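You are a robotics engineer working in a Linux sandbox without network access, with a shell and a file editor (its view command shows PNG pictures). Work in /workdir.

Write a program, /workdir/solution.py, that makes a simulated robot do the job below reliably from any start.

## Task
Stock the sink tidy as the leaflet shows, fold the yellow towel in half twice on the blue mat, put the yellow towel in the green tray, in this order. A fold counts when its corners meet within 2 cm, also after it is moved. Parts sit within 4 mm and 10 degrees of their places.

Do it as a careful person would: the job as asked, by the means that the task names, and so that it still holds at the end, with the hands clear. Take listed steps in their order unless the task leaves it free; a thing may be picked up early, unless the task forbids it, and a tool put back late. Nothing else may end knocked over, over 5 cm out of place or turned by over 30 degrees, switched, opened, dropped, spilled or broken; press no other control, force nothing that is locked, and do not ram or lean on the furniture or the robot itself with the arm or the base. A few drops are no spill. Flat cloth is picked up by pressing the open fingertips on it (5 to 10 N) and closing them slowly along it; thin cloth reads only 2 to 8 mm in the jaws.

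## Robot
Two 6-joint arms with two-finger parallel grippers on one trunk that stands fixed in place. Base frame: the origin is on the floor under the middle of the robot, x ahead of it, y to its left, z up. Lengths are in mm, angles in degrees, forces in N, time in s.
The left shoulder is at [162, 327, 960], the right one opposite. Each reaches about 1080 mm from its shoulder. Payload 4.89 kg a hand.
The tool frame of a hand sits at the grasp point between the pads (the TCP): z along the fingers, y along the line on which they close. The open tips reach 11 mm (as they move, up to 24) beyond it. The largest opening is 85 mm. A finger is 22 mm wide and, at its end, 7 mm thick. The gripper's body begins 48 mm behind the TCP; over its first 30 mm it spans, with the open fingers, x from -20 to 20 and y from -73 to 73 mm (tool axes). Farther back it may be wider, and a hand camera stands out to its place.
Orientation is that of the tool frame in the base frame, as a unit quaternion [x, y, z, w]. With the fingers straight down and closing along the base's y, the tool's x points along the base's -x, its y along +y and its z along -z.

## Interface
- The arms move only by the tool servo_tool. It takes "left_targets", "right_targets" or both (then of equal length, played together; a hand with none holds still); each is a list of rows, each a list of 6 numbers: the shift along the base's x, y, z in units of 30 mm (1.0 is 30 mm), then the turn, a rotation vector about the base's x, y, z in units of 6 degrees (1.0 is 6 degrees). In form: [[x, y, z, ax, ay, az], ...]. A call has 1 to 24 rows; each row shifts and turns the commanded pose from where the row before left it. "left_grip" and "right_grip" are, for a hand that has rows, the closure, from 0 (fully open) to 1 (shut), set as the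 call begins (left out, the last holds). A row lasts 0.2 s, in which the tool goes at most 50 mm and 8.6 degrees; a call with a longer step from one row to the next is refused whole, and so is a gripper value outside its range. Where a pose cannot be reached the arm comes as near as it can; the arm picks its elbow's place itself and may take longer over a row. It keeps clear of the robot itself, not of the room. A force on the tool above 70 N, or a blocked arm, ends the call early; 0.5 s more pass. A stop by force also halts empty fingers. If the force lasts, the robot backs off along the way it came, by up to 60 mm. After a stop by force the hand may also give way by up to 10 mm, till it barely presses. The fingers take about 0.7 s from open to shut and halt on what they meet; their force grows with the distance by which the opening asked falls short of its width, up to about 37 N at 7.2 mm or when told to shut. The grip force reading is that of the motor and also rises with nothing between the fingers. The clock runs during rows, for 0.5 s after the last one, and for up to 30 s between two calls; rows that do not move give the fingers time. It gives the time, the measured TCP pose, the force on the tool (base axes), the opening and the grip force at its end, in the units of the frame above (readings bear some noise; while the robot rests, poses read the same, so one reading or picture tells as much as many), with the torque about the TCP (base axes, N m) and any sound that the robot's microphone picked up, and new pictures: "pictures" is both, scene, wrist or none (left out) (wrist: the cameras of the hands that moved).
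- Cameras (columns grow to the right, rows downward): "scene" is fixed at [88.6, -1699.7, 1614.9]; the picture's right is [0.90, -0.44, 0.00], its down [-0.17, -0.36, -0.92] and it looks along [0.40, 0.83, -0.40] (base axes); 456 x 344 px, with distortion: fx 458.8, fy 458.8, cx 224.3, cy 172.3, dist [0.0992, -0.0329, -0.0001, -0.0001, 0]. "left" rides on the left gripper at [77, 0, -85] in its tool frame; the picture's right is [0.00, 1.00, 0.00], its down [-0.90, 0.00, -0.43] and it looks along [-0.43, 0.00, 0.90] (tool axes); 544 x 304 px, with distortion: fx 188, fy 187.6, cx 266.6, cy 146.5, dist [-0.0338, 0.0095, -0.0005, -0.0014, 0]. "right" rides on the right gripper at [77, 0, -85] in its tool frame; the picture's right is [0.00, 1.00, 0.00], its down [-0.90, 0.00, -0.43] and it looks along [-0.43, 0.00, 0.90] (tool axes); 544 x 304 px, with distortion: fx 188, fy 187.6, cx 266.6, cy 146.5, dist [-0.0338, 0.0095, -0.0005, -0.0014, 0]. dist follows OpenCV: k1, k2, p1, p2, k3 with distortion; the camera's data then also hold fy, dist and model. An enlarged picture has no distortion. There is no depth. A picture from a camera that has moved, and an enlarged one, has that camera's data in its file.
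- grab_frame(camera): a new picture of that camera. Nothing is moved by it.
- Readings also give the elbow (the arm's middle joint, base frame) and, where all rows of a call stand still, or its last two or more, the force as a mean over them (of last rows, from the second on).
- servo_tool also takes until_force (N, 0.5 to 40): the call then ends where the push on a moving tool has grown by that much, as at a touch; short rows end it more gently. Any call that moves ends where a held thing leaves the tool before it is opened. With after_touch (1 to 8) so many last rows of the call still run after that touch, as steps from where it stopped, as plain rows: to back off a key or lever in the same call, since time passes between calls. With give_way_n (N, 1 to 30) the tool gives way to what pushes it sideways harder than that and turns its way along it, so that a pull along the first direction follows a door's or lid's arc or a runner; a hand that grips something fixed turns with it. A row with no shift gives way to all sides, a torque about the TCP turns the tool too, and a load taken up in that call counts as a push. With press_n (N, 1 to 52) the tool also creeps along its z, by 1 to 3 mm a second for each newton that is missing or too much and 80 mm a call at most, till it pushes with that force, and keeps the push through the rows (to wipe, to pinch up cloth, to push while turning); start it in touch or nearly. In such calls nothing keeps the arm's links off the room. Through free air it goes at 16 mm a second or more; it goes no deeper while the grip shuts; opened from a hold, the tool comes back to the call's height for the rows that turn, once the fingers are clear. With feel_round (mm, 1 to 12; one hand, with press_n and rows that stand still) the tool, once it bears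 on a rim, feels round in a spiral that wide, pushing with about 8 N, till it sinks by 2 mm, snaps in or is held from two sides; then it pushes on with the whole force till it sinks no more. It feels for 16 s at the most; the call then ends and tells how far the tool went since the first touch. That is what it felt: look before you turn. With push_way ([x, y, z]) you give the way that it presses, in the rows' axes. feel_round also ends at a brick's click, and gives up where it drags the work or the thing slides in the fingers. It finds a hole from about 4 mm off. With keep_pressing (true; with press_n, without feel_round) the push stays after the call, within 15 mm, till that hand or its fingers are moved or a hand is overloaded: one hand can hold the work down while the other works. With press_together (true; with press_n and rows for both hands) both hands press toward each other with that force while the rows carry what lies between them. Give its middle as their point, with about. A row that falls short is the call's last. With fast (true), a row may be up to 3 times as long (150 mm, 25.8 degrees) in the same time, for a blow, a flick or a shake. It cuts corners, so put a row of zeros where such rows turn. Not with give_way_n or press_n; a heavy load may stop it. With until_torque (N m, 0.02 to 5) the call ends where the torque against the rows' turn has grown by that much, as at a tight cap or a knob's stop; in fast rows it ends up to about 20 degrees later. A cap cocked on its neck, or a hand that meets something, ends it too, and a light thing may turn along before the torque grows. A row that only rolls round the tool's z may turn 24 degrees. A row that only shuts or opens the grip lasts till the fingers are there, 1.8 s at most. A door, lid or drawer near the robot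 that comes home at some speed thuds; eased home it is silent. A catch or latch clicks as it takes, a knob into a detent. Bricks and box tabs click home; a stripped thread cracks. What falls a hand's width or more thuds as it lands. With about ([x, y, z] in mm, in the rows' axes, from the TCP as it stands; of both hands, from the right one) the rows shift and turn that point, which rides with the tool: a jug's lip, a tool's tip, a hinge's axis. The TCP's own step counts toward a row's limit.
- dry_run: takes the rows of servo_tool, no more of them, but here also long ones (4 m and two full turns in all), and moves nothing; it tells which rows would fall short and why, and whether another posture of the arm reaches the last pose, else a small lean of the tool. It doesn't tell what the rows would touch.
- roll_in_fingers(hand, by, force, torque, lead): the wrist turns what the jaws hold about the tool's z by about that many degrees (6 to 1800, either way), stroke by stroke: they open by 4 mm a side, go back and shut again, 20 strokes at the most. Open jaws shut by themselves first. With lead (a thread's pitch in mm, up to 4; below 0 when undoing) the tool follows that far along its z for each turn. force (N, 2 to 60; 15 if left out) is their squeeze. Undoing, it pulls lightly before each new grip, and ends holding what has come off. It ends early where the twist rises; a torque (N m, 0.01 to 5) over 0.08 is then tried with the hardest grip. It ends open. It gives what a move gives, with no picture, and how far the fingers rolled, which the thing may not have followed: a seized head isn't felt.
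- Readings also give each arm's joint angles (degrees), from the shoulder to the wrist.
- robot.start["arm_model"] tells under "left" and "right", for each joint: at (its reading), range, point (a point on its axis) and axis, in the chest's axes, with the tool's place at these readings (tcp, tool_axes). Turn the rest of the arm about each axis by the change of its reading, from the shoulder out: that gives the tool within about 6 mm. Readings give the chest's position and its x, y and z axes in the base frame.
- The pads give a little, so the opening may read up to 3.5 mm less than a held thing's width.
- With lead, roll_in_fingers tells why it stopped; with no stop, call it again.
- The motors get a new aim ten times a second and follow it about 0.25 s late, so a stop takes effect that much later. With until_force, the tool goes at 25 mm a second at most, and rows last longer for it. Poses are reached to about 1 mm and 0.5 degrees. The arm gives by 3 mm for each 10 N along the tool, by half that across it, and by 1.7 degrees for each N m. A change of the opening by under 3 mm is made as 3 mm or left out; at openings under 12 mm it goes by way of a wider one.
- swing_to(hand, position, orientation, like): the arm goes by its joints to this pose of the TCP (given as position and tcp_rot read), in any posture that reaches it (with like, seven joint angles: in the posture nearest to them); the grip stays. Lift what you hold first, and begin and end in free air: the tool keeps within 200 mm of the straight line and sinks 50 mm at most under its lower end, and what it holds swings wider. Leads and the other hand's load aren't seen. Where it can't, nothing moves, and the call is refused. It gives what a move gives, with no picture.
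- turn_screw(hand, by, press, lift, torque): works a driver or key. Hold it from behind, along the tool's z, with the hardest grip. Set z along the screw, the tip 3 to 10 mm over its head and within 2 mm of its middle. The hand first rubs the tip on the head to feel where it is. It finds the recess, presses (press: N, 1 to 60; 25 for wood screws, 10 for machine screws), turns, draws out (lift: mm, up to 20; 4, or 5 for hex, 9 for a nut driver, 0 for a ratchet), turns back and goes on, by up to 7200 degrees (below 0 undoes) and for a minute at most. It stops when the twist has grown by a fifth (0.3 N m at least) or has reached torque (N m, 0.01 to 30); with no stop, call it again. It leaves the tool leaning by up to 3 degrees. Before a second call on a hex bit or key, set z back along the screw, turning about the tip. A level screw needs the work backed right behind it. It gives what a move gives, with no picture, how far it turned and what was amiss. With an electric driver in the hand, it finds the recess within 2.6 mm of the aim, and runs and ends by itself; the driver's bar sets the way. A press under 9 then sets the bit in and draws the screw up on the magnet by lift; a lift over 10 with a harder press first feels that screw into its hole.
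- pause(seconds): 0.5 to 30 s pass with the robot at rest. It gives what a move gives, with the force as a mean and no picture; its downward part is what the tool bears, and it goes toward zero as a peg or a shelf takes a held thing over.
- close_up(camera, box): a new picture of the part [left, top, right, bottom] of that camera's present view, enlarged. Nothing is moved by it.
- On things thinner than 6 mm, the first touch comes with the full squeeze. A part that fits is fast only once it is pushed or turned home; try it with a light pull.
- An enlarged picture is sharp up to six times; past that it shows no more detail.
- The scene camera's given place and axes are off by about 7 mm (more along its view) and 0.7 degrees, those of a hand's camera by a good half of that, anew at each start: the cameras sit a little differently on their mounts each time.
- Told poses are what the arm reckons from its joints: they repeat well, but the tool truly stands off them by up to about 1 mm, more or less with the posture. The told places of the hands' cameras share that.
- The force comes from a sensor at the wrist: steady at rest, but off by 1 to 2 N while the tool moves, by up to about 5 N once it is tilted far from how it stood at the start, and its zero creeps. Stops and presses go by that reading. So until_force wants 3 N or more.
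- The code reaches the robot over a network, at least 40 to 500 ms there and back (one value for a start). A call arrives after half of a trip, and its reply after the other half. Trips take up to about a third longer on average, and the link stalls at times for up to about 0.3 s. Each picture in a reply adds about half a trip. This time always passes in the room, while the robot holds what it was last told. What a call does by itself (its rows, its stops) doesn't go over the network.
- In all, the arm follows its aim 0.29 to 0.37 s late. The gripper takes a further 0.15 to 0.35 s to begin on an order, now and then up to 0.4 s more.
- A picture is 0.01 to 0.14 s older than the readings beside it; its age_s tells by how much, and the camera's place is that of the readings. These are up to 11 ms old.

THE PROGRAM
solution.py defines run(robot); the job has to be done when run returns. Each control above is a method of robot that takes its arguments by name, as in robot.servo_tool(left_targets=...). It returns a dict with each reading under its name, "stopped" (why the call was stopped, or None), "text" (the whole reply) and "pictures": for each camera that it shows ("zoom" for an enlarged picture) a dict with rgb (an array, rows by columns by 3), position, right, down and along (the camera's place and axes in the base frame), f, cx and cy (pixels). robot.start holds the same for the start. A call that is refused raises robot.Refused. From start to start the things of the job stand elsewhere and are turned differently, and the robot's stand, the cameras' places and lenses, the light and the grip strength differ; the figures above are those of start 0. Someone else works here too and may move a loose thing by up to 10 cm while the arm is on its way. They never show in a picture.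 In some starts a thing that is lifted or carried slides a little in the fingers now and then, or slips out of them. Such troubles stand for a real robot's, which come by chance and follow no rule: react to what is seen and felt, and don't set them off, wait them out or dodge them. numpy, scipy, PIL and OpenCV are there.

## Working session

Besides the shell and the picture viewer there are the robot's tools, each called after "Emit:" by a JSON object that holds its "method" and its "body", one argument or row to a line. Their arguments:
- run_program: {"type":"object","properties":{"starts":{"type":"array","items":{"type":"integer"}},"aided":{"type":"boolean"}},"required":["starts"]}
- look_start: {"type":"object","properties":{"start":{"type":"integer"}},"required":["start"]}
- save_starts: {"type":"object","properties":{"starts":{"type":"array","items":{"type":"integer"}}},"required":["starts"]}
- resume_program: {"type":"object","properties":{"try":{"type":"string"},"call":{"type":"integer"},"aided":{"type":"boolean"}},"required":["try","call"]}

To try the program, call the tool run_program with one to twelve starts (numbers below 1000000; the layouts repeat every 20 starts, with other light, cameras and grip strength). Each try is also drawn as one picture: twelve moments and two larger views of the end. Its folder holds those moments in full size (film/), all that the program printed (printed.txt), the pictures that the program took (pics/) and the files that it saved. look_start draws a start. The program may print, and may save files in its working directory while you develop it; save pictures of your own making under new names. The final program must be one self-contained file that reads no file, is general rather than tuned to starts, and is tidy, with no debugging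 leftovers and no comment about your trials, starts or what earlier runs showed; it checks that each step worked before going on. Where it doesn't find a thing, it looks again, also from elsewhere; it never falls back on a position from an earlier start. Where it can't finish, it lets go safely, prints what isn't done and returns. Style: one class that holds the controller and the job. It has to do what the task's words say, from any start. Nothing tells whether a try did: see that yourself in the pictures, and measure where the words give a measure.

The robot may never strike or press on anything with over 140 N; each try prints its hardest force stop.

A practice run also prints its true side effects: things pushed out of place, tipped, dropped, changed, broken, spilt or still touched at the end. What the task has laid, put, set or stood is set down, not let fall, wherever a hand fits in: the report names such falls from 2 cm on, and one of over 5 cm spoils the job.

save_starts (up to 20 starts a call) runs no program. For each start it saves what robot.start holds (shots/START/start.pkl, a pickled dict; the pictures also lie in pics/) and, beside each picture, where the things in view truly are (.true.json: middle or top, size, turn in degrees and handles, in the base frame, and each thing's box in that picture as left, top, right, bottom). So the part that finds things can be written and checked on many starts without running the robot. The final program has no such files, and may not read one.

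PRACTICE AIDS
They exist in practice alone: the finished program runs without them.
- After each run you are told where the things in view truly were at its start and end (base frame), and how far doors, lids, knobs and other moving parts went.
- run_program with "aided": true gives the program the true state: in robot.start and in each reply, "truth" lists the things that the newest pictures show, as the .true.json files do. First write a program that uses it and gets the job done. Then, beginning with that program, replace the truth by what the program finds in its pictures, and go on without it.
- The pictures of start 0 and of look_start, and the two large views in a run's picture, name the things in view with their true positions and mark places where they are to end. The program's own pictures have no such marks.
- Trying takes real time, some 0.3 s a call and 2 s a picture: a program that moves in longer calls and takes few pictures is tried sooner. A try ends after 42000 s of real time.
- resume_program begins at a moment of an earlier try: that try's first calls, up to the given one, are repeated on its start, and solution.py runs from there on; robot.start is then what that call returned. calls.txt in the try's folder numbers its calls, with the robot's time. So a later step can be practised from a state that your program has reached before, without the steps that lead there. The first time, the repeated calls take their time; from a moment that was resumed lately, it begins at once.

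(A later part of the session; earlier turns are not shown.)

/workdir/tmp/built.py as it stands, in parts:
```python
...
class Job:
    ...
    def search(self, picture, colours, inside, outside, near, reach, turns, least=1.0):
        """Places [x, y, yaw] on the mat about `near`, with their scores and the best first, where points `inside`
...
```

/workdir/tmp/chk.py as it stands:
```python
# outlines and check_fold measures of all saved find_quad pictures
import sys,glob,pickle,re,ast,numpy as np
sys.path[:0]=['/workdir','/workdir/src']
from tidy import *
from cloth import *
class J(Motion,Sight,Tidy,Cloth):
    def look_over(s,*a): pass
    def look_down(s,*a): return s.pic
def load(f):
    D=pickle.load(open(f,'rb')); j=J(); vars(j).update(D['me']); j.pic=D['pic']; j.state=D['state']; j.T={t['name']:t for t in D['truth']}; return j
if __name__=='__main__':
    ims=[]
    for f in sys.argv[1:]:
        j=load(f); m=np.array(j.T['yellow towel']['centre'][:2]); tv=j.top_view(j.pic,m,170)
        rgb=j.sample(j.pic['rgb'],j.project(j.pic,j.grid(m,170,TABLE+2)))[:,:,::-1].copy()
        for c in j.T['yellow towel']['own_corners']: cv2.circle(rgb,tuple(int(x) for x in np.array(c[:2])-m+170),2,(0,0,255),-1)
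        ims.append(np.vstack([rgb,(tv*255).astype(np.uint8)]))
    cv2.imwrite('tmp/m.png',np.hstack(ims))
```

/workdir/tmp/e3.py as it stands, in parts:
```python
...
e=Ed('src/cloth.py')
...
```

View /workdir/tmp/m.png

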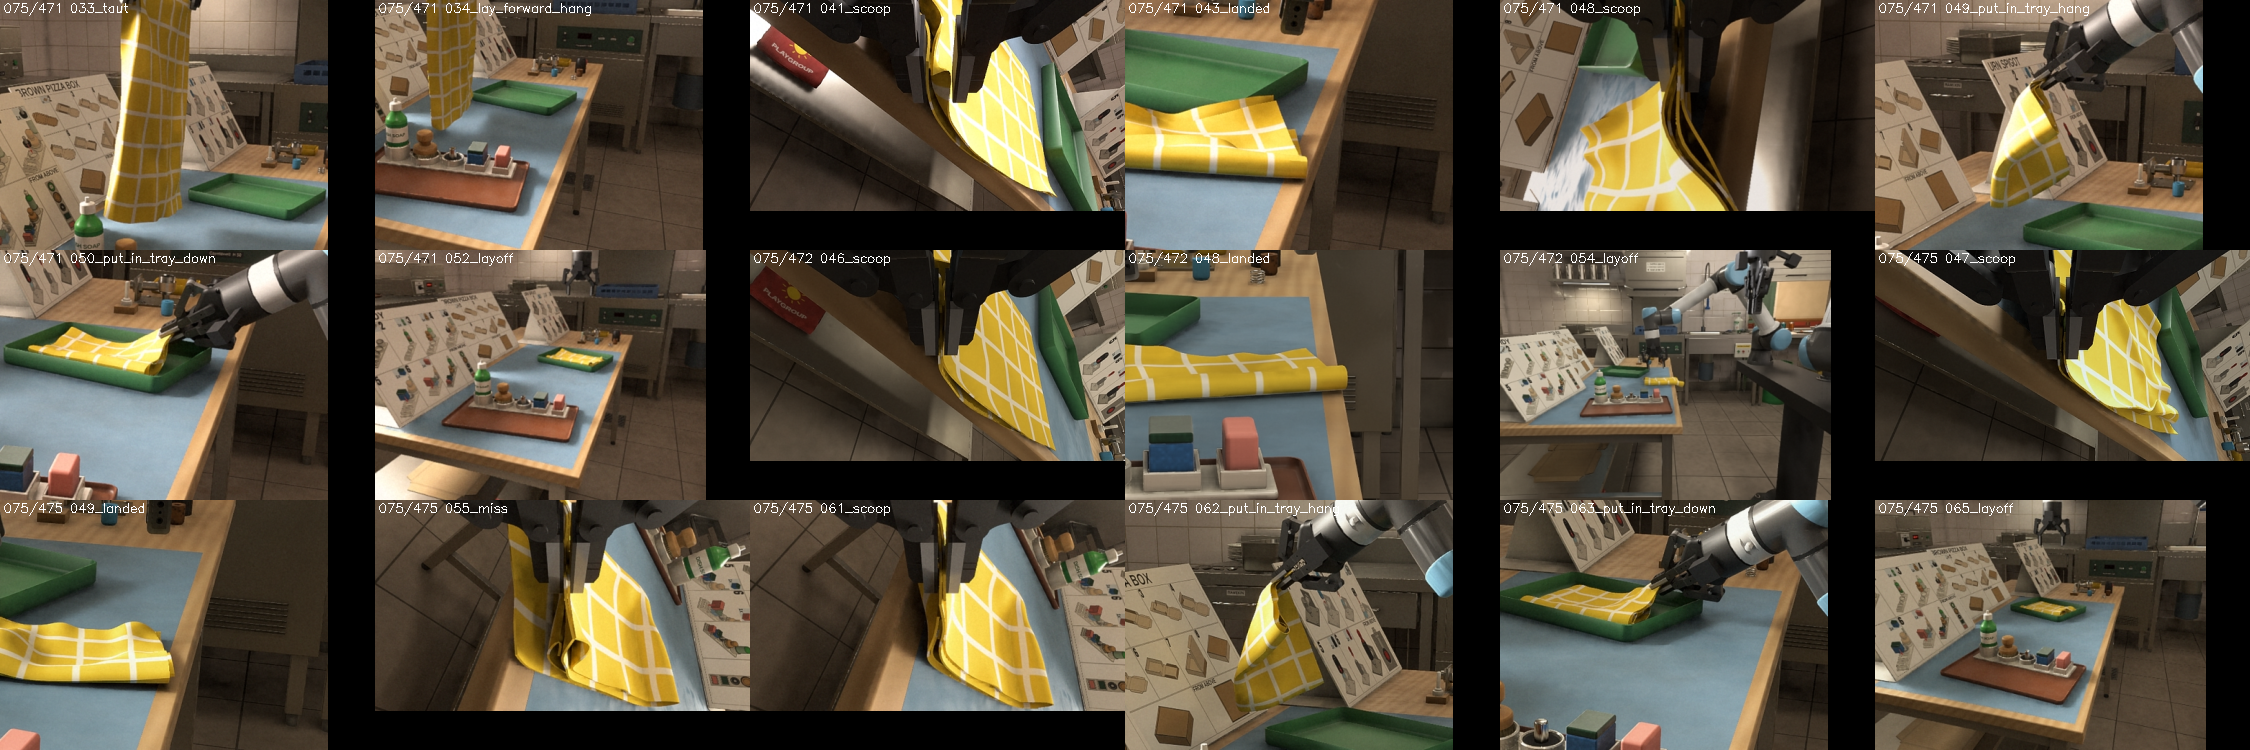

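```bash
cd /workdir; grep -E 'SHEET|QUAD|PEEK|SHOT|TAIL|PINCH|LANE|END' runs/075_start471/log.txt | sed -n '/TAIL/,$p' | cut -c1-200 | head -9; echo; grep -E 'SHEET|QUAD|PEEK|SHOT|TAIL|PINCH|LANE|END|TAUT|HELD|LAYOFF' runs/075_start475/log.txt | cut -c1-200 | head -42; python3 tmp/chk.py $(ls runs/075_start472/*find_quadr.pkl | tail -5) runs/075_start475/046_find_quadr.pkl
```

```text
TAIL {'r': [8, -143], 'l': [-47, 142]} 1.3 ahead [6, 2] [[-42, 149, -4], [10, -142, 7]]
SHEET find_quad [[-46, 147, -7], [10, -142, 6], [10, -146, 10], [-45, 133, -5]] 0.52 d12,d03 6 14 spread 299 t 243.8 call 146
QUAD jut_out [[150, 184, 2], [210, -106, 1], [-50, 141, 8], [10, -148, 1]]
SHOT scoop [[-40, 143, 38], [9, -142, 5], [9, -146, 9], [-37, 134, 33]] [('l', 0, [7, 6, -29]), ('l', 3, [6, 4, -18])] 12.9 [-28, 119, 25] t 260.5 call 154
END fold_twice r ([150, 187], 1) []
PINCH (2, 50) {'r': ([139, 139, 1], [11, 1, -6], 4.8)} t 279.0 call 166
PEEK landed [[29, -146, 32], [9, -145, 2], [8, -148, 4], [32, -148, 37]] 0.25
SHEET find_quad [[29, -146, 32], [9, -145, 2], [8, -148, 4], [32, -148, 37]] 0.25 d12,d03 4 6 spread 42 t 298.9 call 174
QUAD jut_out [[182, 28, 7], [214, -107, 8], [-23, -12, 5], [8, -157, 7]]

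LANE [762, 17]
SHEET spread_out [[164, -22, 2], [328, -12, 1], [297, -104, 21], [122, -178, 0]] 0.25 d12,d03 99 162 spread 265 t 142.7 call 85
PINCH (1, 42) {'r': ([316, -38, 3], [176, 15, -6], 2.0)} t 169.1 call 99
PEEK taut [[269, 176, 415], [276, -119, 412], [267, -80, 37], [256, 181, 79]] 0.09
TAUT 282 [-1.5, 1.8] [(0, [8, -1, 0]), (1, [9, -1, 4])]
PEEK lay_forward_hang [[269, 142, 369], [277, -144, 412], [264, -181, 41], [290, 90, 27]] 0.08
HELD [('r', 1, [7, 0, 4]), ('l', 0, [9, 0, 1])] t 181.5 call 105
SHEET find_quad [[79, 145, 7], [81, -141, 4], [212, -180, 0], [249, 97, 0]] 0.53 d12,d03 137 177 spread 351 t 196.4 call 112
QUAD flatten [[250, 111, 8], [225, -182, 2], [58, 134, 25], [-12, -141, 4]]
LANE [760, -4]
END take_edge l ([250, 137], 4) [(3, [0, -19, 0])]
END take_edge r ([229, -158], 3) [(2, [-17, -2, 0])]
PINCH (1, 42) {'l': ([215, 121, 0], [86, -5, 0], 2.4), 'r': ([196, -139, 4], [86, -6, -20], 2.8)} t 222.1 call 128
SHEET find_quad [[19, 157, 0], [21, -140, 12], [217, -144, 5], [205, 139, 16]] 0.65 d12,d03 196 188 spread 360 t 246.4 call 138
QUAD flatten [[282, 154, 7], [280, -148, 1], [15, 153, 2], [12, -142, 2]]
END take_edge l ([17, 156], 3) [(0, [2, 1, 0])]
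END take_edge r ([17, -141], 4) [(1, [4, 0, 12])]
PINCH (1, 42) {'l': ([52, 138, 0], [90, 4, 0], 2.4), 'r': ([51, -123, 1], [90, 5, 0], 3.6)} t 267.2 call 151
PEEK lay_forward_hang [[272, 144, 423], [267, -139, 438], [284, -142, 30], [264, 142, 38]] 0.07
HELD [('l', 0, [-12, 0, -10]), ('r', 1, [5, 0, -24])] t 273.4 call 154
SHEET find_quad [[43, 146, 13], [44, -143, 20], [229, -137, 0], [237, 145, 9]] 0.53 d12,d03 186 194 spread 347 t 288.6 call 161
QUAD flatten [[238, 150, 3], [240, -140, 5], [16, 144, 4], [32, -153, 2]]
END take_edge l ([241, 149], 8) [(3, [-4, -5, 9])]
END take_edge r ([240, -140], 4) [(2, [-11, 3, 0])]
PINCH (1, 42) {'l': ([207, 128, 1], [-90, -5, -4], 2.8), 'r': ([206, -122, 0], [90, -5, 0], 3.2)} t 315.0 call 177
LANE [760, -37]
TAIL {'r': [23, -142], 'l': [-35, 142]} 3.5 ahead [-5, -13] [[-28, 147, 6], [27, -140, 8]]
TAIL {'r': [14, -143], 'l': [-42, 141]} 3.0 ahead [2, -4] [[-36, 147, 3], [19, -141, 8]]
SHEET find_quad [[-36, 147, 4], [20, -141, 9], [53, -125, 3], [-35, 132, 5]] 0.49 d12,d03 37 15 spread 294 t 362.2 call 196
QUAD jut_out [[163, 180, 8], [201, -114, 2], [-39, 146, 4], [14, -143, 3]]
SHOT scoop [[-18, 143, 37], [18, -140, 9], [50, -125, 4], [-24, 139, 35]] [('l', 0, [-4, 0, -20]), ('l', 3, [3, -1, -16])] 2.8 [-19, 127, 24] t 379.2 call 204
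END fold_twice r ([168, 181], 1) []
PINCH (2, 50) {'r': ([154, 136, 1], [7, 1, -7], 10.4)} t 400.2 call 216
PEEK landed [[19, -142, 8], [14, -145, 0], [29, -139, 3], [13, -143, 8]] 0.25
SHEET find_quad [[19, -142, 8], [14, -145, 0], [29, -139, 3], [13, -143, 8]] 0.25 d12,d03 16 6 spread 17 t 420.5 call 224
QUAD jut_out [[185, 29, 6], [204, -118, 6], [-20, -1, 3], [8, -149, 3]]
SHEET find_quad [[-6, -137, 8], [-10, -142, 1], [5, -134, 4], [-12, -139, 8]] 0.25 d12,d03 17 6 spread 18 t 431.8 call 230
QUAD jut_out [[155, 40, 5], [182, -106, 10], [-50, 3, 4], [-16, -144, 4]]
SHEET find_quad [[-17, -138, 8], [-21, -141, 0], [-6, -133, 4], [-23, -139, 8]] 0.25 d12,d03 17 6 spread 18 t 442.3 call 236
QUAD jut_out [[142, 42, 4], [171, -103, 7], [-62, 4, 4], [-27, -143, 4]]
SHEET find_quad [[-27, -137, 9], [-30, -141, -3], [-16, -134, 5], [-33, -138, 7]] 0.25 d12,d03 18 6 spread 18 t 452.7 call 242
QUAD jut_out [[137, 40, 3], [159, -107, 7], [-67, 2, 8], [-37, -144, 5]]
```

View /workdir/tmp/m.png

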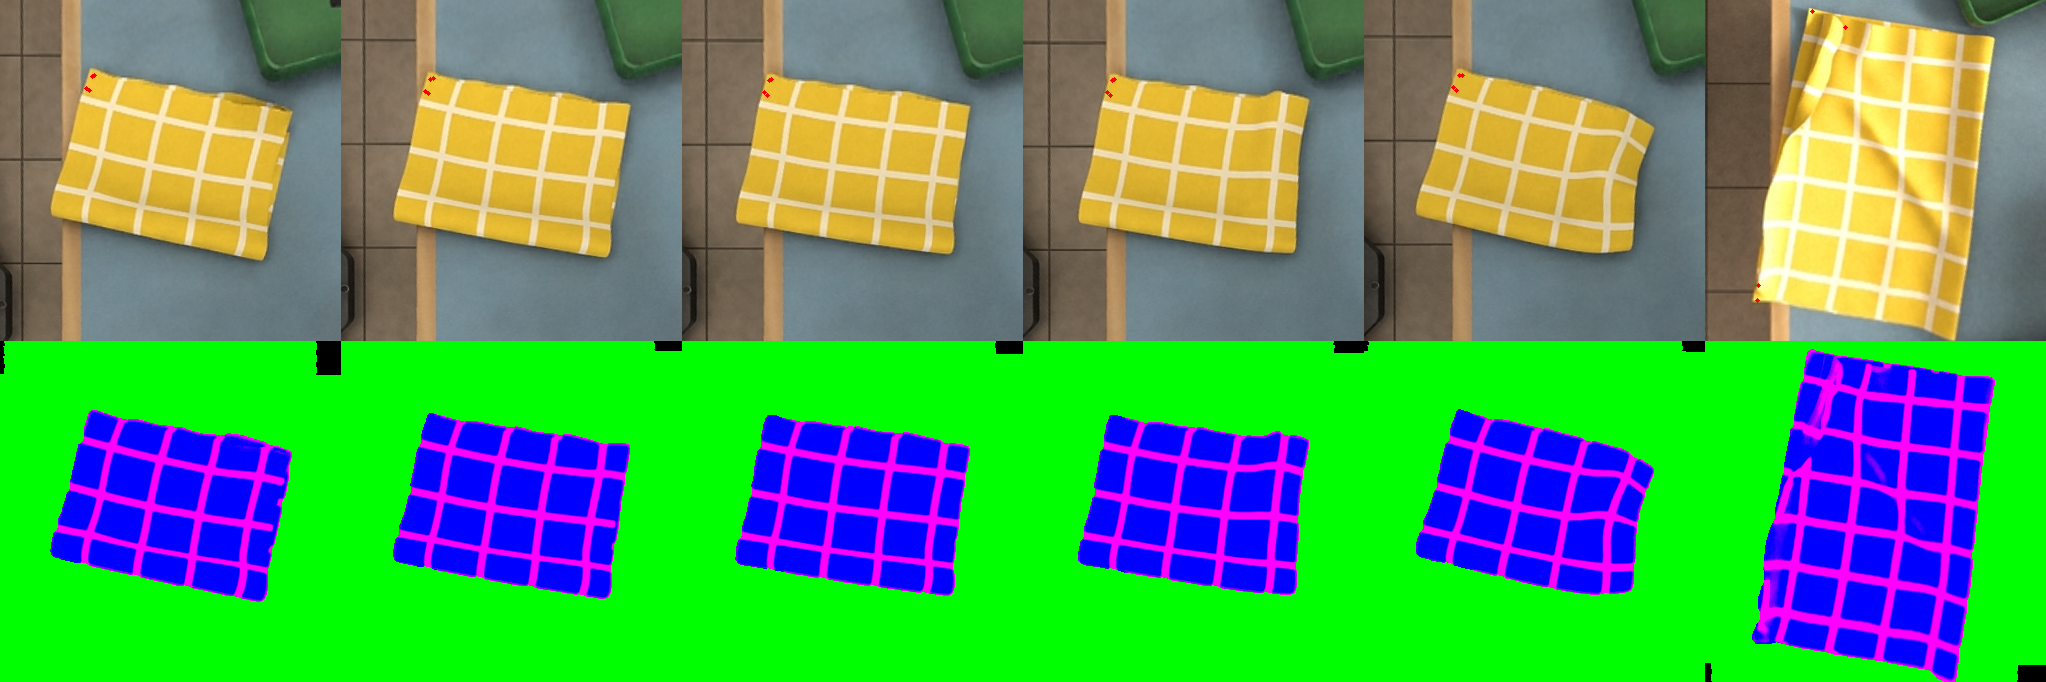

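```bash
cd /workdir; sed -n '/QUAD jut_out/,/PEEK landed/p' runs/075_start471/log.txt | grep -v '^   press' | head -28 | cut -c1-210; grep -h -B3 'SHOT scoop' runs/075_start*/log.txt | grep 'mv scoop' | sed 's/.*gap//' | paste - - - | cut -c1-100; cat > tmp/f1.py <<'E'
import sys,glob,re,ast,numpy as np
for run in sys.argv[1:]:
  for d in sorted(glob.glob(f'runs/{run}_start*')):
    L=open(d+'/log.txt').read().split('\n'); k=[i for i,l in enumerate(L) if l.startswith('TAIL')]
    if not k: continue
    E=[l for l in L[:k[0]] if l.startswith('END take_edge')][-2:]; P=[l for l in L[:k[0]] if l.startswith('PINCH')][-1]; S=[l for l in L[k[-1]:] if l.startswith('SHEET')]
    if not S: continue
    c=np.array(ast.literal_eval(re.search(r'(\[\[.*?\]\])',S[0])[1])); n=sum(l.startswith('QUAD flatten') for l in L)
    print(d[5:8],d[-3:],n,[e[e.find(')')+2:] if ')' in e else e[-30:] for e in E],re.findall(r', ([\d.]+)\)',P),'c3-c0',(c[3]-c[0]).tolist(),'c2-c1',(c[2]-c[1]).tolist())
E
python3 tmp/f1.py 066 067 070 071 075 | tr -d "'" | cut -c1-150
```

```text
QUAD jut_out [[150, 184, 2], [210, -106, 1], [-50, 141, 8], [10, -148, 1]]
  mv travel 247.1 {'r': [430, -470, 1090, 0, 0, 0]} [('r', [262, 174])] ap 331 err [0.9] gap [28.0, 85.1] 
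  mv travel 250.8 {'l': [576, -6, 809, 12, 11, -51]} [('l', [60, 351])] ap 332 err [0.5] gap [56.0, 85.1] 
  mv scoop 253.3 {'l': [591, -41, 729, 12, 11, -51]} [('l', [-13, 355])] ap 419 err [0.8] gap [56.0, 85.1] 
  mv scoop 255.5 {'l': [595, -41, 766, 12, 11, -51]} [('l', [-14, 356])] ap 417 err [1.0] gap [56.0, 85.1] 
  mv scoop 256.8 {'l': [595, -41, 766, 12, 11, -51]} [('l', [21, 359])] ap 417 err [0.6] gap [37.2, 85.1] 
  mv scoop 258.3 {'l': [593, -34, 766, 12, 11, -51]} [('l', [25, 360])] ap 417 err [0.4] gap [19.3, 85.1] 
  mv scoop 260.5 {'l': [592, -27, 766, 12, 11, -51]} [('l', [29, 365])] ap 420 err [0.8] gap [12.9, 85.1] 
SHOT scoop [[-40, 143, 38], [9, -142, 5], [9, -146, 9], [-37, 134, 33]] [('l', 0, [7, 6, -29]), ('l', 3, [6, 4, -18])] 12.9 [-28, 119, 25] t 260.5 call 154
  mv travel 264.4 {'r': [755, 11, 821, 12, 0, -2]} [('r', [44, 95])] ap 85 err [0.7] gap [12.9, 50.4] 
 pic 042_fold_twicer call 156
END fold_twice r ([150, 187], 1) []
  mv travel 265.6 {'r': [756, 14, 791, 12, 0, -2]} [('r', [21, 95])] ap 67 err [0.3] gap [12.9, 50.4] 
  mv pinch 267.1 {'r': [756, 14, 759, 12, 0, -2]} [('r', [18, 98])] ap 54 err [0.5] gap [12.9, 50.4] 
  mv pinch 268.2 {'r': [756, 14, 741, 12, 0, -2]} [('r', [6, 102])] ap 49 err [1.0] gap [12.9, 50.1] 
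  mv pinch 279.0 {'r': [760, -6, 746, 11, 1, -6]} [('r', [27, 103])] ap 56 err [4.0] gap [12.9, 4.8] 
PINCH (2, 50) {'r': ([139, 139, 1], [11, 1, -6], 4.8)} t 279.0 call 166
  mv follow 283.5 {'l': [627, -222, 797, 12, 0, 0], 'r': [794, -175, 797, 12, -11, -4]} [('l', [23, 63]), ('r', [20, 55])] ap 18 err [0.6, 1.0] gap [2.5, 2.8] 
  mv follow 285.5 {'l': [635, -268, 753, 12, 3, -3], 'r': [803, -217, 753, 12, -12, -3]} [('l', [30, 47]), ('r', [61, 86])] ap 23 err [3.0, 0.3] gap [2.5, 2.8] 
  jaws 28 [(27.7, 0.1), (27.7, 0.1)]
  mv follow 291.2 {'l': [645, -315, 850, 12, 7, -9], 'r': [812, -264, 830, 12, -8, -2]} [('l', [26, 18]), ('r', [27, 97])] ap 22 err [4.9, 0.8] gap [27.7, 28.0] 
PEEK landed [[29, -146, 32], [9, -145, 2], [8, -148, 4], [32, -148, 37]] 0.25
QUAD jut_out [[182, 28, 7], [214, -107, 8], [-23, -12, 5], [8, -157, 7]]
  mv travel 301.2 {'r': [807, -229, 788, 90, -6, 0]} [('r', [70, 117])] ap 416 err [0.4] gap [27.7, 70.3] 
  mv shove 302.8 {'r': [807, -229, 738, 90, -6, 0]} [('r', [49, 122])] ap 445 err [0.6] gap [27.7, 70.3] 
  mv shove 305.9 {'r': [741, -214, 738, 90, -6, 0]} [('r', [49, 124])] ap 440 err [3.0] gap [27.7, 71.7] 
  mv shove 307.4 {'r': [745, -214, 808, 90, -6, 0]} [('r', [46, 174])] ap 437 err [1.6] gap [27.7, 70.3] 
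  mv travel 309.3 {'r': [693, -230, 1000, 90, 0, 0]} [('r', [80, 173])] ap 413 err [1.1] gap [27.7, 85.1] 
 [37.5, 84.8] 	 [18.5, 84.8] 	 [2.5, 84.8] 
 [27.5, 48.5] 	 [27.5, 24.5] 	 [27.5, 4.0] 
 [85.3, 37.7] 	 [85.3, 18.5] 	 [85.3, 2.3] 
 [28.1, 48.4] 	 [28.1, 24.4] 	 [28.1, 3.9] 
 [37.5, 84.8] 	 [18.5, 84.8] 	 [2.8, 84.8] 
 [27.7, 47.9] 	 [27.7, 24.1] 	 [27.7, 4.5] 
 [37.2, 85.1] 	 [19.3, 85.1] 	 [12.9, 85.1] 
 [27.7, 48.4] 	 [27.7, 24.4] 	 [27.7, 4.5] 
 [37.2, 85.1] 	 [18.5, 85.1] 	 [2.8, 85.1] 
 [37.2, 85.2] 	 [18.4, 85.2] 	 [2.4, 85.2] 
 [28.4, 48.0] 	 [28.4, 24.0] 	 [28.4, 4.0] 
 [37.6, 85.1] 	 [18.4, 85.1] 	 [2.9, 85.1] 
 [27.5, 48.3] 	 [27.5, 24.3] 	 [27.5, 4.0] 
 [37.6, 84.8] 	 [18.4, 84.8] 	 [2.8, 84.8] 
 [28.0, 48.4] 	 [28.0, 24.4] 	 [28.0, 3.6] 
 [37.2, 85.3] 	 [18.5, 85.3] 	 [2.3, 85.3] 
 [28.3, 48.3] 	 [28.3, 24.4] 	 [28.3, 4.0] 
 [37.7, 85.3] 	 [18.7, 85.3] 	 [2.9, 85.3] 
 [28.1, 48.4] 	 [28.1, 24.4] 	 [28.1, 4.4] 
 [84.8, 37.7] 	 [84.8, 18.7] 	 [84.8, 2.9] 
 [28.1, 48.4] 	 [28.1, 24.4] 	 [28.1, 3.9] 
066 380 1 [[(3, [-9, -9, 13])], [(2, [1, -1, 0])]] [42, 2.6, 3.3] c3-c0 [1, -15, 1] c2-c1 [2, -4, 8]
066 381 1 [[(3, [-7, -4, 12])], [(2, [1, -1, 0])]] [42, 2.9, 2.3] c3-c0 [0, -18, 3] c2-c1 [-6, -3, 4]
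066 383 1 [[(3, [-9, -6, 12])], [(2, [0, -3, 0])]] [42, 2.4, 2.4] c3-c0 [2, -14, 5] c2-c1 [-2, -5, 2]
066 385 1 [[(3, [-11, -6, 12])], [(2, [3, -2, 0])]] [42, 2.7, 2.4] c3-c0 [4, -15, 4] c2-c1 [-4, -2, 3]
066 386 1 [[(3, [-7, -6, 12])], [(2, [1, -2, 0])]] [42, 2.3, 2.3] c3-c0 [-1, -12, 2] c2-c1 [1, -3, 6]
066 387 1 [[(3, [-8, -7, 12])], [(2, [1, -3, 0])]] [42, 2.6, 3.8] c3-c0 [0, -12, 5] c2-c1 [-2, -3, 4]
066 388 1 [[(3, [-7, -4, 12])], [(2, [1, 0, 0])]] [42, 2.8, 2.4] c3-c0 [-3, -15, 5] c2-c1 [6, -1, 14]
066 389 1 [[(3, [-8, -8, 12])], [(2, [2, -3, 0])]] [42, 3.2, 2.4] c3-c0 [2, -13, 4] c2-c1 [3, -1, 9]
066 391 5 [[(3, [-9, -6, 11])], [(2, [-12, 2, 0])]] [42, 2.4, 3.7] c3-c0 [0, -17, 1] c2-c1 [1, 2, 13]
066 393 1 [[(3, [-11, -5, 13])], [(2, [0, 0, 0])]] [42, 3.0, 3.4] c3-c0 [3, -11, 5] c2-c1 [-3, 3, 10]
066 395 1 [[(3, [-13, -9, 13])], [(2, [1, 0, 0])]] [42, 2.3, 2.3] c3-c0 [0, -12, 2] c2-c1 [-2, -3, 3]
066 398 1 [[(3, [-9, -7, 12])], [(2, [-1, -3, 0])]] [42, 2.3, 2.7] c3-c0 [-3, -14, 7] c2-c1 [1, -4, 6]
067 385 1 [[(3, [-12, -8, 13])], [(2, [3, -1, 0])]] [42, 2.4, 2.4] c3-c0 [7, -15, 4] c2-c1 [4, 1, 16]
067 386 1 [[(3, [-8, -6, 12])], [(2, [1, -3, 0])]] [42, 2.3, 4.0] c3-c0 [-1, -12, 4] c2-c1 [-1, -3, 6]
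067 389 1 [[(3, [-8, -7, 12])], [(2, [2, -3, 0])]] [42, 2.7, 2.4] c3-c0 [-1, -10, 5] c2-c1 [-2, -2, 2]
067 395 1 [[(3, [-12, -9, 14])], [(2, [0, 0, 0])]] [42, 2.3, 2.3] c3-c0 [1, -12, 3] c2-c1 [0, -3, 2]
067 402 1 [[(3, [-12, -11, 13])], [(2, [2, -2, 0])]] [42, 2.4, 2.4] c3-c0 [53, -7, 27] c2-c1 [53, 4, -6]
067 410 1 [[(3, [-9, -8, 12])], [(2, [1, -4, 0])]] [42, 2.9, 3.6] c3-c0 [2, -17, 2] c2-c1 [2, -4, 11]
067 412 1 [[(3, [-7, -5, 12])], [(2, [1, -2, 0])]] [42, 2.3, 2.3] c3-c0 [1, -12, 2] c2-c1 [4, -2, 12]
067 414 1 [[(3, [-11, -9, 13])], [(2, [2, 1, 0])]] [42, 2.3, 2.3] c3-c0 [-1, -14, 0] c2-c1 [-5, -3, 6]
067 416 1 [[(3, [-10, -5, 12])], [(2, [1, -1, 0])]] [42, 2.4, 3.2] c3-c0 [2, -17, 2] c2-c1 [16, 3, 17]
067 417 1 [[(3, [9, -17, 15])], [(2, [-2, -3, 0])]] [42, 2.7, 2.4] c3-c0 [10, -14, 25] c2-c1 [-2, 1, 4]
067 418 1 [[(3, [-9, -8, 13])], [(2, [1, -5, 0])]] [42, 2.4, 4.5] c3-c0 [0, -13, 4] c2-c1 [-2, -3, 11]
070 420 1 [[(3, [-7, -4, 12])], [(2, [0, -1, 0])]] [42, 2.3, 2.3] c3-c0 [-1, -16, 2] c2-c1 [3, -2, 9]
070 421 4 [[(3, [-12, -7, 13])], [(2, [1, -1, 0])]] [42, 2.5, 2.5] c3-c0 [1, -10, 3] c2-c1 [0, 0, 5]
070 423 1 [[(3, [-11, -6, 13])], [(2, [-1, -3, 0])]] [42, 2.8, 2.5] c3-c0 [2, -12, 5] c2-c1 [1, -3, 3]
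070 425 1 [[(3, [-8, -5, 12])], [(2, [1, 0, 0])]] [42, 2.4, 2.4] c3-c0 [0, -13, 1] c2-c1 [4, -2, 13]
070 427 4 [[(3, [-9, -5, 12])], [(2, [-1, -3, 0])]] [42, 2.4, 3.6] c3-c0 [5, -11, 4] c2-c1 [-1, -1, 3]
070 428 1 [[(3, [-10, -5, 13])], [(2, [0, -1, 0])]] [42, 2.8, 2.4] c3-c0 [2, -10, 3] c2-c1 [3, -2, 10]
070 431 1 [[(3, [-9, -5, 12])], [(2, [1, -1, 0])]] [42, 2.7, 2.3] c3-c0 [1, -11, 2] c2-c1 [-1, -1, 9]
070 433 1 [[(3, [-8, -9, 12])], [(2, [2, -1, 0])]] [42, 2.5, 2.5] c3-c0 [0, -15, 2] c2-c1 [-1, -5, 2]
070 435 1 [[(3, [-8, -8, 15])], [(2, [1, 0, 2])]] [42, 2.7, 2.3] c3-c0 [1, -12, 1] c2-c1 [-5, -1, 6]
070 436 1 [[(3, [-11, -8, 13])], [(2, [2, -2, 0])]] [42, 2.9, 2.4] c3-c0 [1, -15, 1] c2-c1 [-5, -3, 4]
070 437 1 [[(3, [-13, -6, 13])], [(2, [0, -3, 0])]] [42, 2.4, 3.3] c3-c0 [-2, -9, 7] c2-c1 [0, 0, 10]
070 439 3 [[(3, [-9, -8, 12])], [(2, [1, -2, 0])]] [42, 2.3, 2.3] c3-c0 [-1, -14, 5] c2-c1 [2, -3, 2]
071 441 1 [[(3, [-7, -7, 12])], [(2, [2, -1, 0])]] [42, 2.4, 2.4] c3-c0 [-2, -16, 2] c2-c1 [-5, -4, 5]
071 442 1 [[(3, [-7, -4, 12])], [(2, [1, -3, 0])]] [42, 2.5, 2.5] c3-c0 [4, -12, 8] c2-c1 [3, -3, 4]
071 444 1 [[(3, [-9, -6, 14])], [(2, [2, -2, 0])]] [42, 2.4, 4.0] c3-c0 [2, -15, 2] c2-c1 [-7, -1, 2]
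071 445 1 [[(3, [-11, -8, 13])], [(2, [1, 1, 0])]] [42, 3.1, 2.3] c3-c0 [2, -16, 2] c2-c1 [12, 3, 17]
071 446 1 [[(3, [-9, -6, 13])], [(2, [1, -3, 0])]] [42, 2.6, 4.3] c3-c0 [1, -10, 3] c2-c1 [-2, -4, 3]
071 447 1 [[(3, [-8, -7, 12])], [(2, [1, -2, 0])]] [42, 2.4, 2.4] c3-c0 [2, -11, 3] c2-c1 [-5, -1, 11]
071 448 1 [[(3, [-7, -6, 12])], [(2, [0, -1, 0])]] [42, 2.3, 2.7] c3-c0 [0, -12, 3] c2-c1 [1, -1, 9]
071 449 1 [[(3, [-9, -7, 12])], [(2, [1, -2, 0])]] [42, 3.2, 2.4] c3-c0 [1, -11, 5] c2-c1 [-2, -3, 2]
071 451 1 [[(3, [-8, -5, 12])], [(2, [1, -2, 0])]] [42, 2.8, 2.4] c3-c0 [2, -10, 2] c2-c1 [-3, -2, 2]
071 453 1 [[(3, [-7, -6, 13])], [(2, [-1, -3, 0])]] [42, 2.4, 2.4] c3-c0 [1, -12, 6] c2-c1 [0, -4, 6]
071 455 1 [[(3, [-9, -6, 13])], [(2, [-1, -3, 0])]] [42, 2.4, 2.4] c3-c0 [1, -12, 4] c2-c1 [-2, -3, 10]
071 459 1 [[(3, [-8, -6, 12])], [(2, [0, -3, 0])]] [42, 3.2, 2.5] c3-c0 [0, -10, 6] c2-c1 [-1, -1, 11]
075 460 1 [[(3, [-6, -8, 11])], [(2, [6, 3, 0])]] [42, 2.9, 6.1] c3-c0 [-12, -17, -6] c2-c1 [5, -2, 5]
075 461 1 [[(3, [-9, -5, 12])], [(2, [0, -4, 0])]] [42, 2.5, 2.8] c3-c0 [4, -11, 5] c2-c1 [7, 3, 9]
075 463 1 [[(3, [-8, -5, 12])], [(2, [2, -3, 0])]] [42, 2.9, 2.3] c3-c0 [-2, -12, 1] c2-c1 [4, -3, 15]
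075 470 1 [[(3, [-6, -6, 12])], [(2, [1, -2, 0])]] [42, 2.5, 2.5] c3-c0 [-1, -15, 3] c2-c1 [2, -5, 8]
075 471 1 [[(3, [-8, -5, 12])], [(2, [1, -1, 0])]] [42, 3.1, 2.8] c3-c0 [1, -14, 2] c2-c1 [0, -4, 4]
075 472 1 [[(3, [-11, -8, 13])], [(2, [1, 1, 0])]] [42, 2.5, 2.5] c3-c0 [1, -14, 2] c2-c1 [-2, -3, 2]
075 473 1 [[(3, [-11, -6, 13])], [(2, [0, -2, 0])]] [42, 2.4, 2.4] c3-c0 [3, -11, 4] c2-c1 [1, 2, 11]
075 474 1 [[(3, [-9, -5, 12])], [(2, [2, -3, 0])]] [42, 2.4, 2.4] c3-c0 [0, -10, 1] c2-c1 [-3, -2, 4]
075 475 3 [[(3, [-4, -5, 9])], [(2, [-11, 3, 0])]] [42, 2.8, 3.2] c3-c0 [1, -15, 1] c2-c1 [33, 16, -6]
075 476 1 [[(3, [-8, -9, 13])], [(2, [2, -2, 0])]] [42, 2.3, 2.3] c3-c0 [1, -21, 1] c2-c1 [-6, -5, 2]
075 477 1 [[(3, [-10, -6, 13])], [(2, [0, -2, 0])]] [42, 2.3, 2.3] c3-c0 [0, -11, 2] c2-c1 [2, 3, 13]
075 478 1 [[(3, [-8, -6, 12])], [(2, [0, -3, 0])]] [42, 2.3, 2.9] c3-c0 [-1, -13, 4] c2-c1 [2, -3, 11]
```

```bash
cd /workdir; cat tmp/f2.py; python3 tmp/f2.py 071; grep -h 'lying' runs/0[2-7]*/log.txt | grep -o 'lying [a-z]* \[.*merit [0-9.-]* tilt [0-9]*' | awk '{print $2, ($(NF)>45?"L":"U"), $(NF-2)}' | sort | awk '{k=$1" "$2; a[k]=a[k]" "$3} END{for(k in a) print k":"a[k]}' | cut -c1-400; grep -l 'mv stand_up' runs/0[3-7]*/log.txt | wc -l; grep -l 'SEATED bottle' runs/0[3-7]*/log.txt | wc -l
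```

```text
# fold-2 error budget in the half's own frame (a back, b left)
import sys,re,ast,glob,numpy as np
R=[]
for run in sys.argv[1:]:
  for d in sorted(glob.glob(f'/workdir/runs/{run}*')):
    L=open(d+'/log.txt').read().split('\n')
    k=[i for i,l in enumerate(L) if l.startswith('PINCH (2, 50)')]
    if not k: continue
    k=k[-1]; P=lambda l: np.array(ast.literal_eval(re.search(r'(\[\[.*?\]\])',l)[1]))*1.
    sh=[l for l in L[:k] if l.startswith('SHOT')][-1]; H=P([l for l in L[:k] if l.startswith('SHEET')][-1]); Q=P([l for l in L[:k] if l.startswith('QUAD')][-1])
    after=[l for l in L[k:] if l.startswith('SHEET')]
    if not after: continue
    F=P(after[0]); u=Q[0,:2]-Q[1,:2]; u/=np.linalg.norm(u); A=np.array([[u[1],-u[0]],u]); f=lambda v: A@v[:2]
    S=P(sh); hand=np.array(ast.literal_eval(re.findall(r'\[[-\d]+, [-\d]+, [-\d]+\]',sh)[-1]))*1.
    tool=ast.literal_eval(re.search(r"(\[\('.*?\)\])",sh)[1]) if "('" in sh else []
    T=P(after[-1]) if any(l.startswith('TRAY') for l in L) else None
    tq=[l for l in L if l.startswith('QUAD put')]; t=[np.nan]*4
    if tq:
        q=P(tq[0])[:,:2]; j=np.linalg.norm(q-T[1,:2],axis=1).argmin(); far=q[3-j]; e=sorted([far-q[x] for x in range(4) if x not in(j,3-j)],key=lambda v:-np.linalg.norm(v)); ax=np.array([v/np.linalg.norm(v) for v in e])
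        t=[*(ax@(T[0]-T[1])[:2]),np.linalg.norm(T[:,None]-T,axis=2).max(),np.linalg.norm((T[:,None]-T)[...,:2],axis=2).max()]
    row=[*f(Q[3]-H[1]),*f(H[2]-H[1]),f(S[0]-hand)[0],f(S[3]-hand)[0],*([x[2][2] for x in tool]+[0,0])[:2],*f(F[1]-H[1]),*f(F[0]-F[1]),F[0,2],*f(F[3]-F[1]),*t]
    if abs(row[2])<25: R.append(row)
    print(d[14:17],d[-3:],' '.join(f'{x:5.0f}' for x in row))
print('        ',' '.join(f'{x:>5}' for x in 'farA farB c2a c2b j0a j3a d0 d3 drgA drgB c0a c0b z c3a c3b trA trB sp3 sp2'.split()))
R=np.array(R); print('mean   ',' '.join(f'{x:5.1f}' for x in np.nanmean(R,0))); print('sd     ',' '.join(f'{x:5.1f}' for x in np.nanstd(R,0)))
np.save('/tmp/f2.npy',R)
071 441    -7    -3    -5    -3    -0    -7   -20   -11     6   -12    -3     3    11    -3     0    16     7    22    17
071 442     3    -4     2    -4    -9    -8   -22   -20     5    -6     0    -7     9     5    -8     1     0    13     9
071 444   -12     0    -7     0    -4    -5   -24   -22     3    -8    -8    -1    11    -7    -2    -4    14    16    15
071 445     1    -2    12     1     1    -8   -27   -12     2    -4     5    -5    20     3    -1     2     2    11     6
071 446    -5    -3    -3    -4    -1    -2   -25   -23     1    -6     2    -5    11     5    -7     5     4    10     7
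071 447   -11     2    -5    -0    -8    -8   -21   -18     5    -7   -11     2     9    -8    -1    -4    16    18    16
071 448    -1    -2     1    -1   -10   -12   -20   -17     4    -6    -0    -5     9    -0    -7     1     5    11     7
071 449    -4    -2    -3    -3    -3     0   -26   -22     3    -6    -0    -6    10     4    -7    11     0    14    11
071 451    -4    -3    -3    -2    -1    -3   -24   -19     6    -7    -4    -6    10    -1    -7    -2     4    12     9
071 453     0    -7    -1    -4    -3    -5   -29   -26     3    -5     7   -12    10     8   -14   nan   nan   nan   nan
071 455    -5    -2    -2    -3    -2    -4   -24   -19     2    -4    -2    -7    10     3    -9    10     8    24    19
071 459    -4    -2    -1    -1    -0    -2   -24   -18     5    -5     2   -11    10     6   -11     2     2    13    10
          farA  farB   c2a   c2b   j0a   j3a    d0    d3  drgA  drgB   c0a   c0b     z   c3a   c3b   trA   trB   sp3   sp2
mean     -4.3  -2.5  -1.3  -1.9  -3.3  -5.4 -23.8 -18.9   3.8  -6.2  -0.9  -4.9  10.8   1.2  -6.1   3.6   5.6  15.0  11.5
sd        4.4   2.0   4.8   1.5   3.6   3.4   2.6   4.1   1.5   2.0   4.8   4.3   2.9   5.0   4.3   6.1   5.0   4.5   4.3
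stopper U: 1.31
soap U: -0.09 0.73 0.74 0.81 0.83 0.84 0.88 0.94 0.95 0.97 1.01 1.05 1.26 1.28 1.34 1.46 1.76
bottle U: 0.83
soap L: 0.91 1.09 1.46 1.6 1.93 2.01
brush U: 1.19 1.21 1.27 1.38 1.39 1.4 1.4 1.47
bottle L: 0.02 1.04 1.05 1.08 1.37 1.42 1.58 1.74 1.77
block U: 0.2 0.3 0.41 0.44 0.47 0.48 0.5 0.53
brush L: 0.98 1.25 1.55
5
115
```

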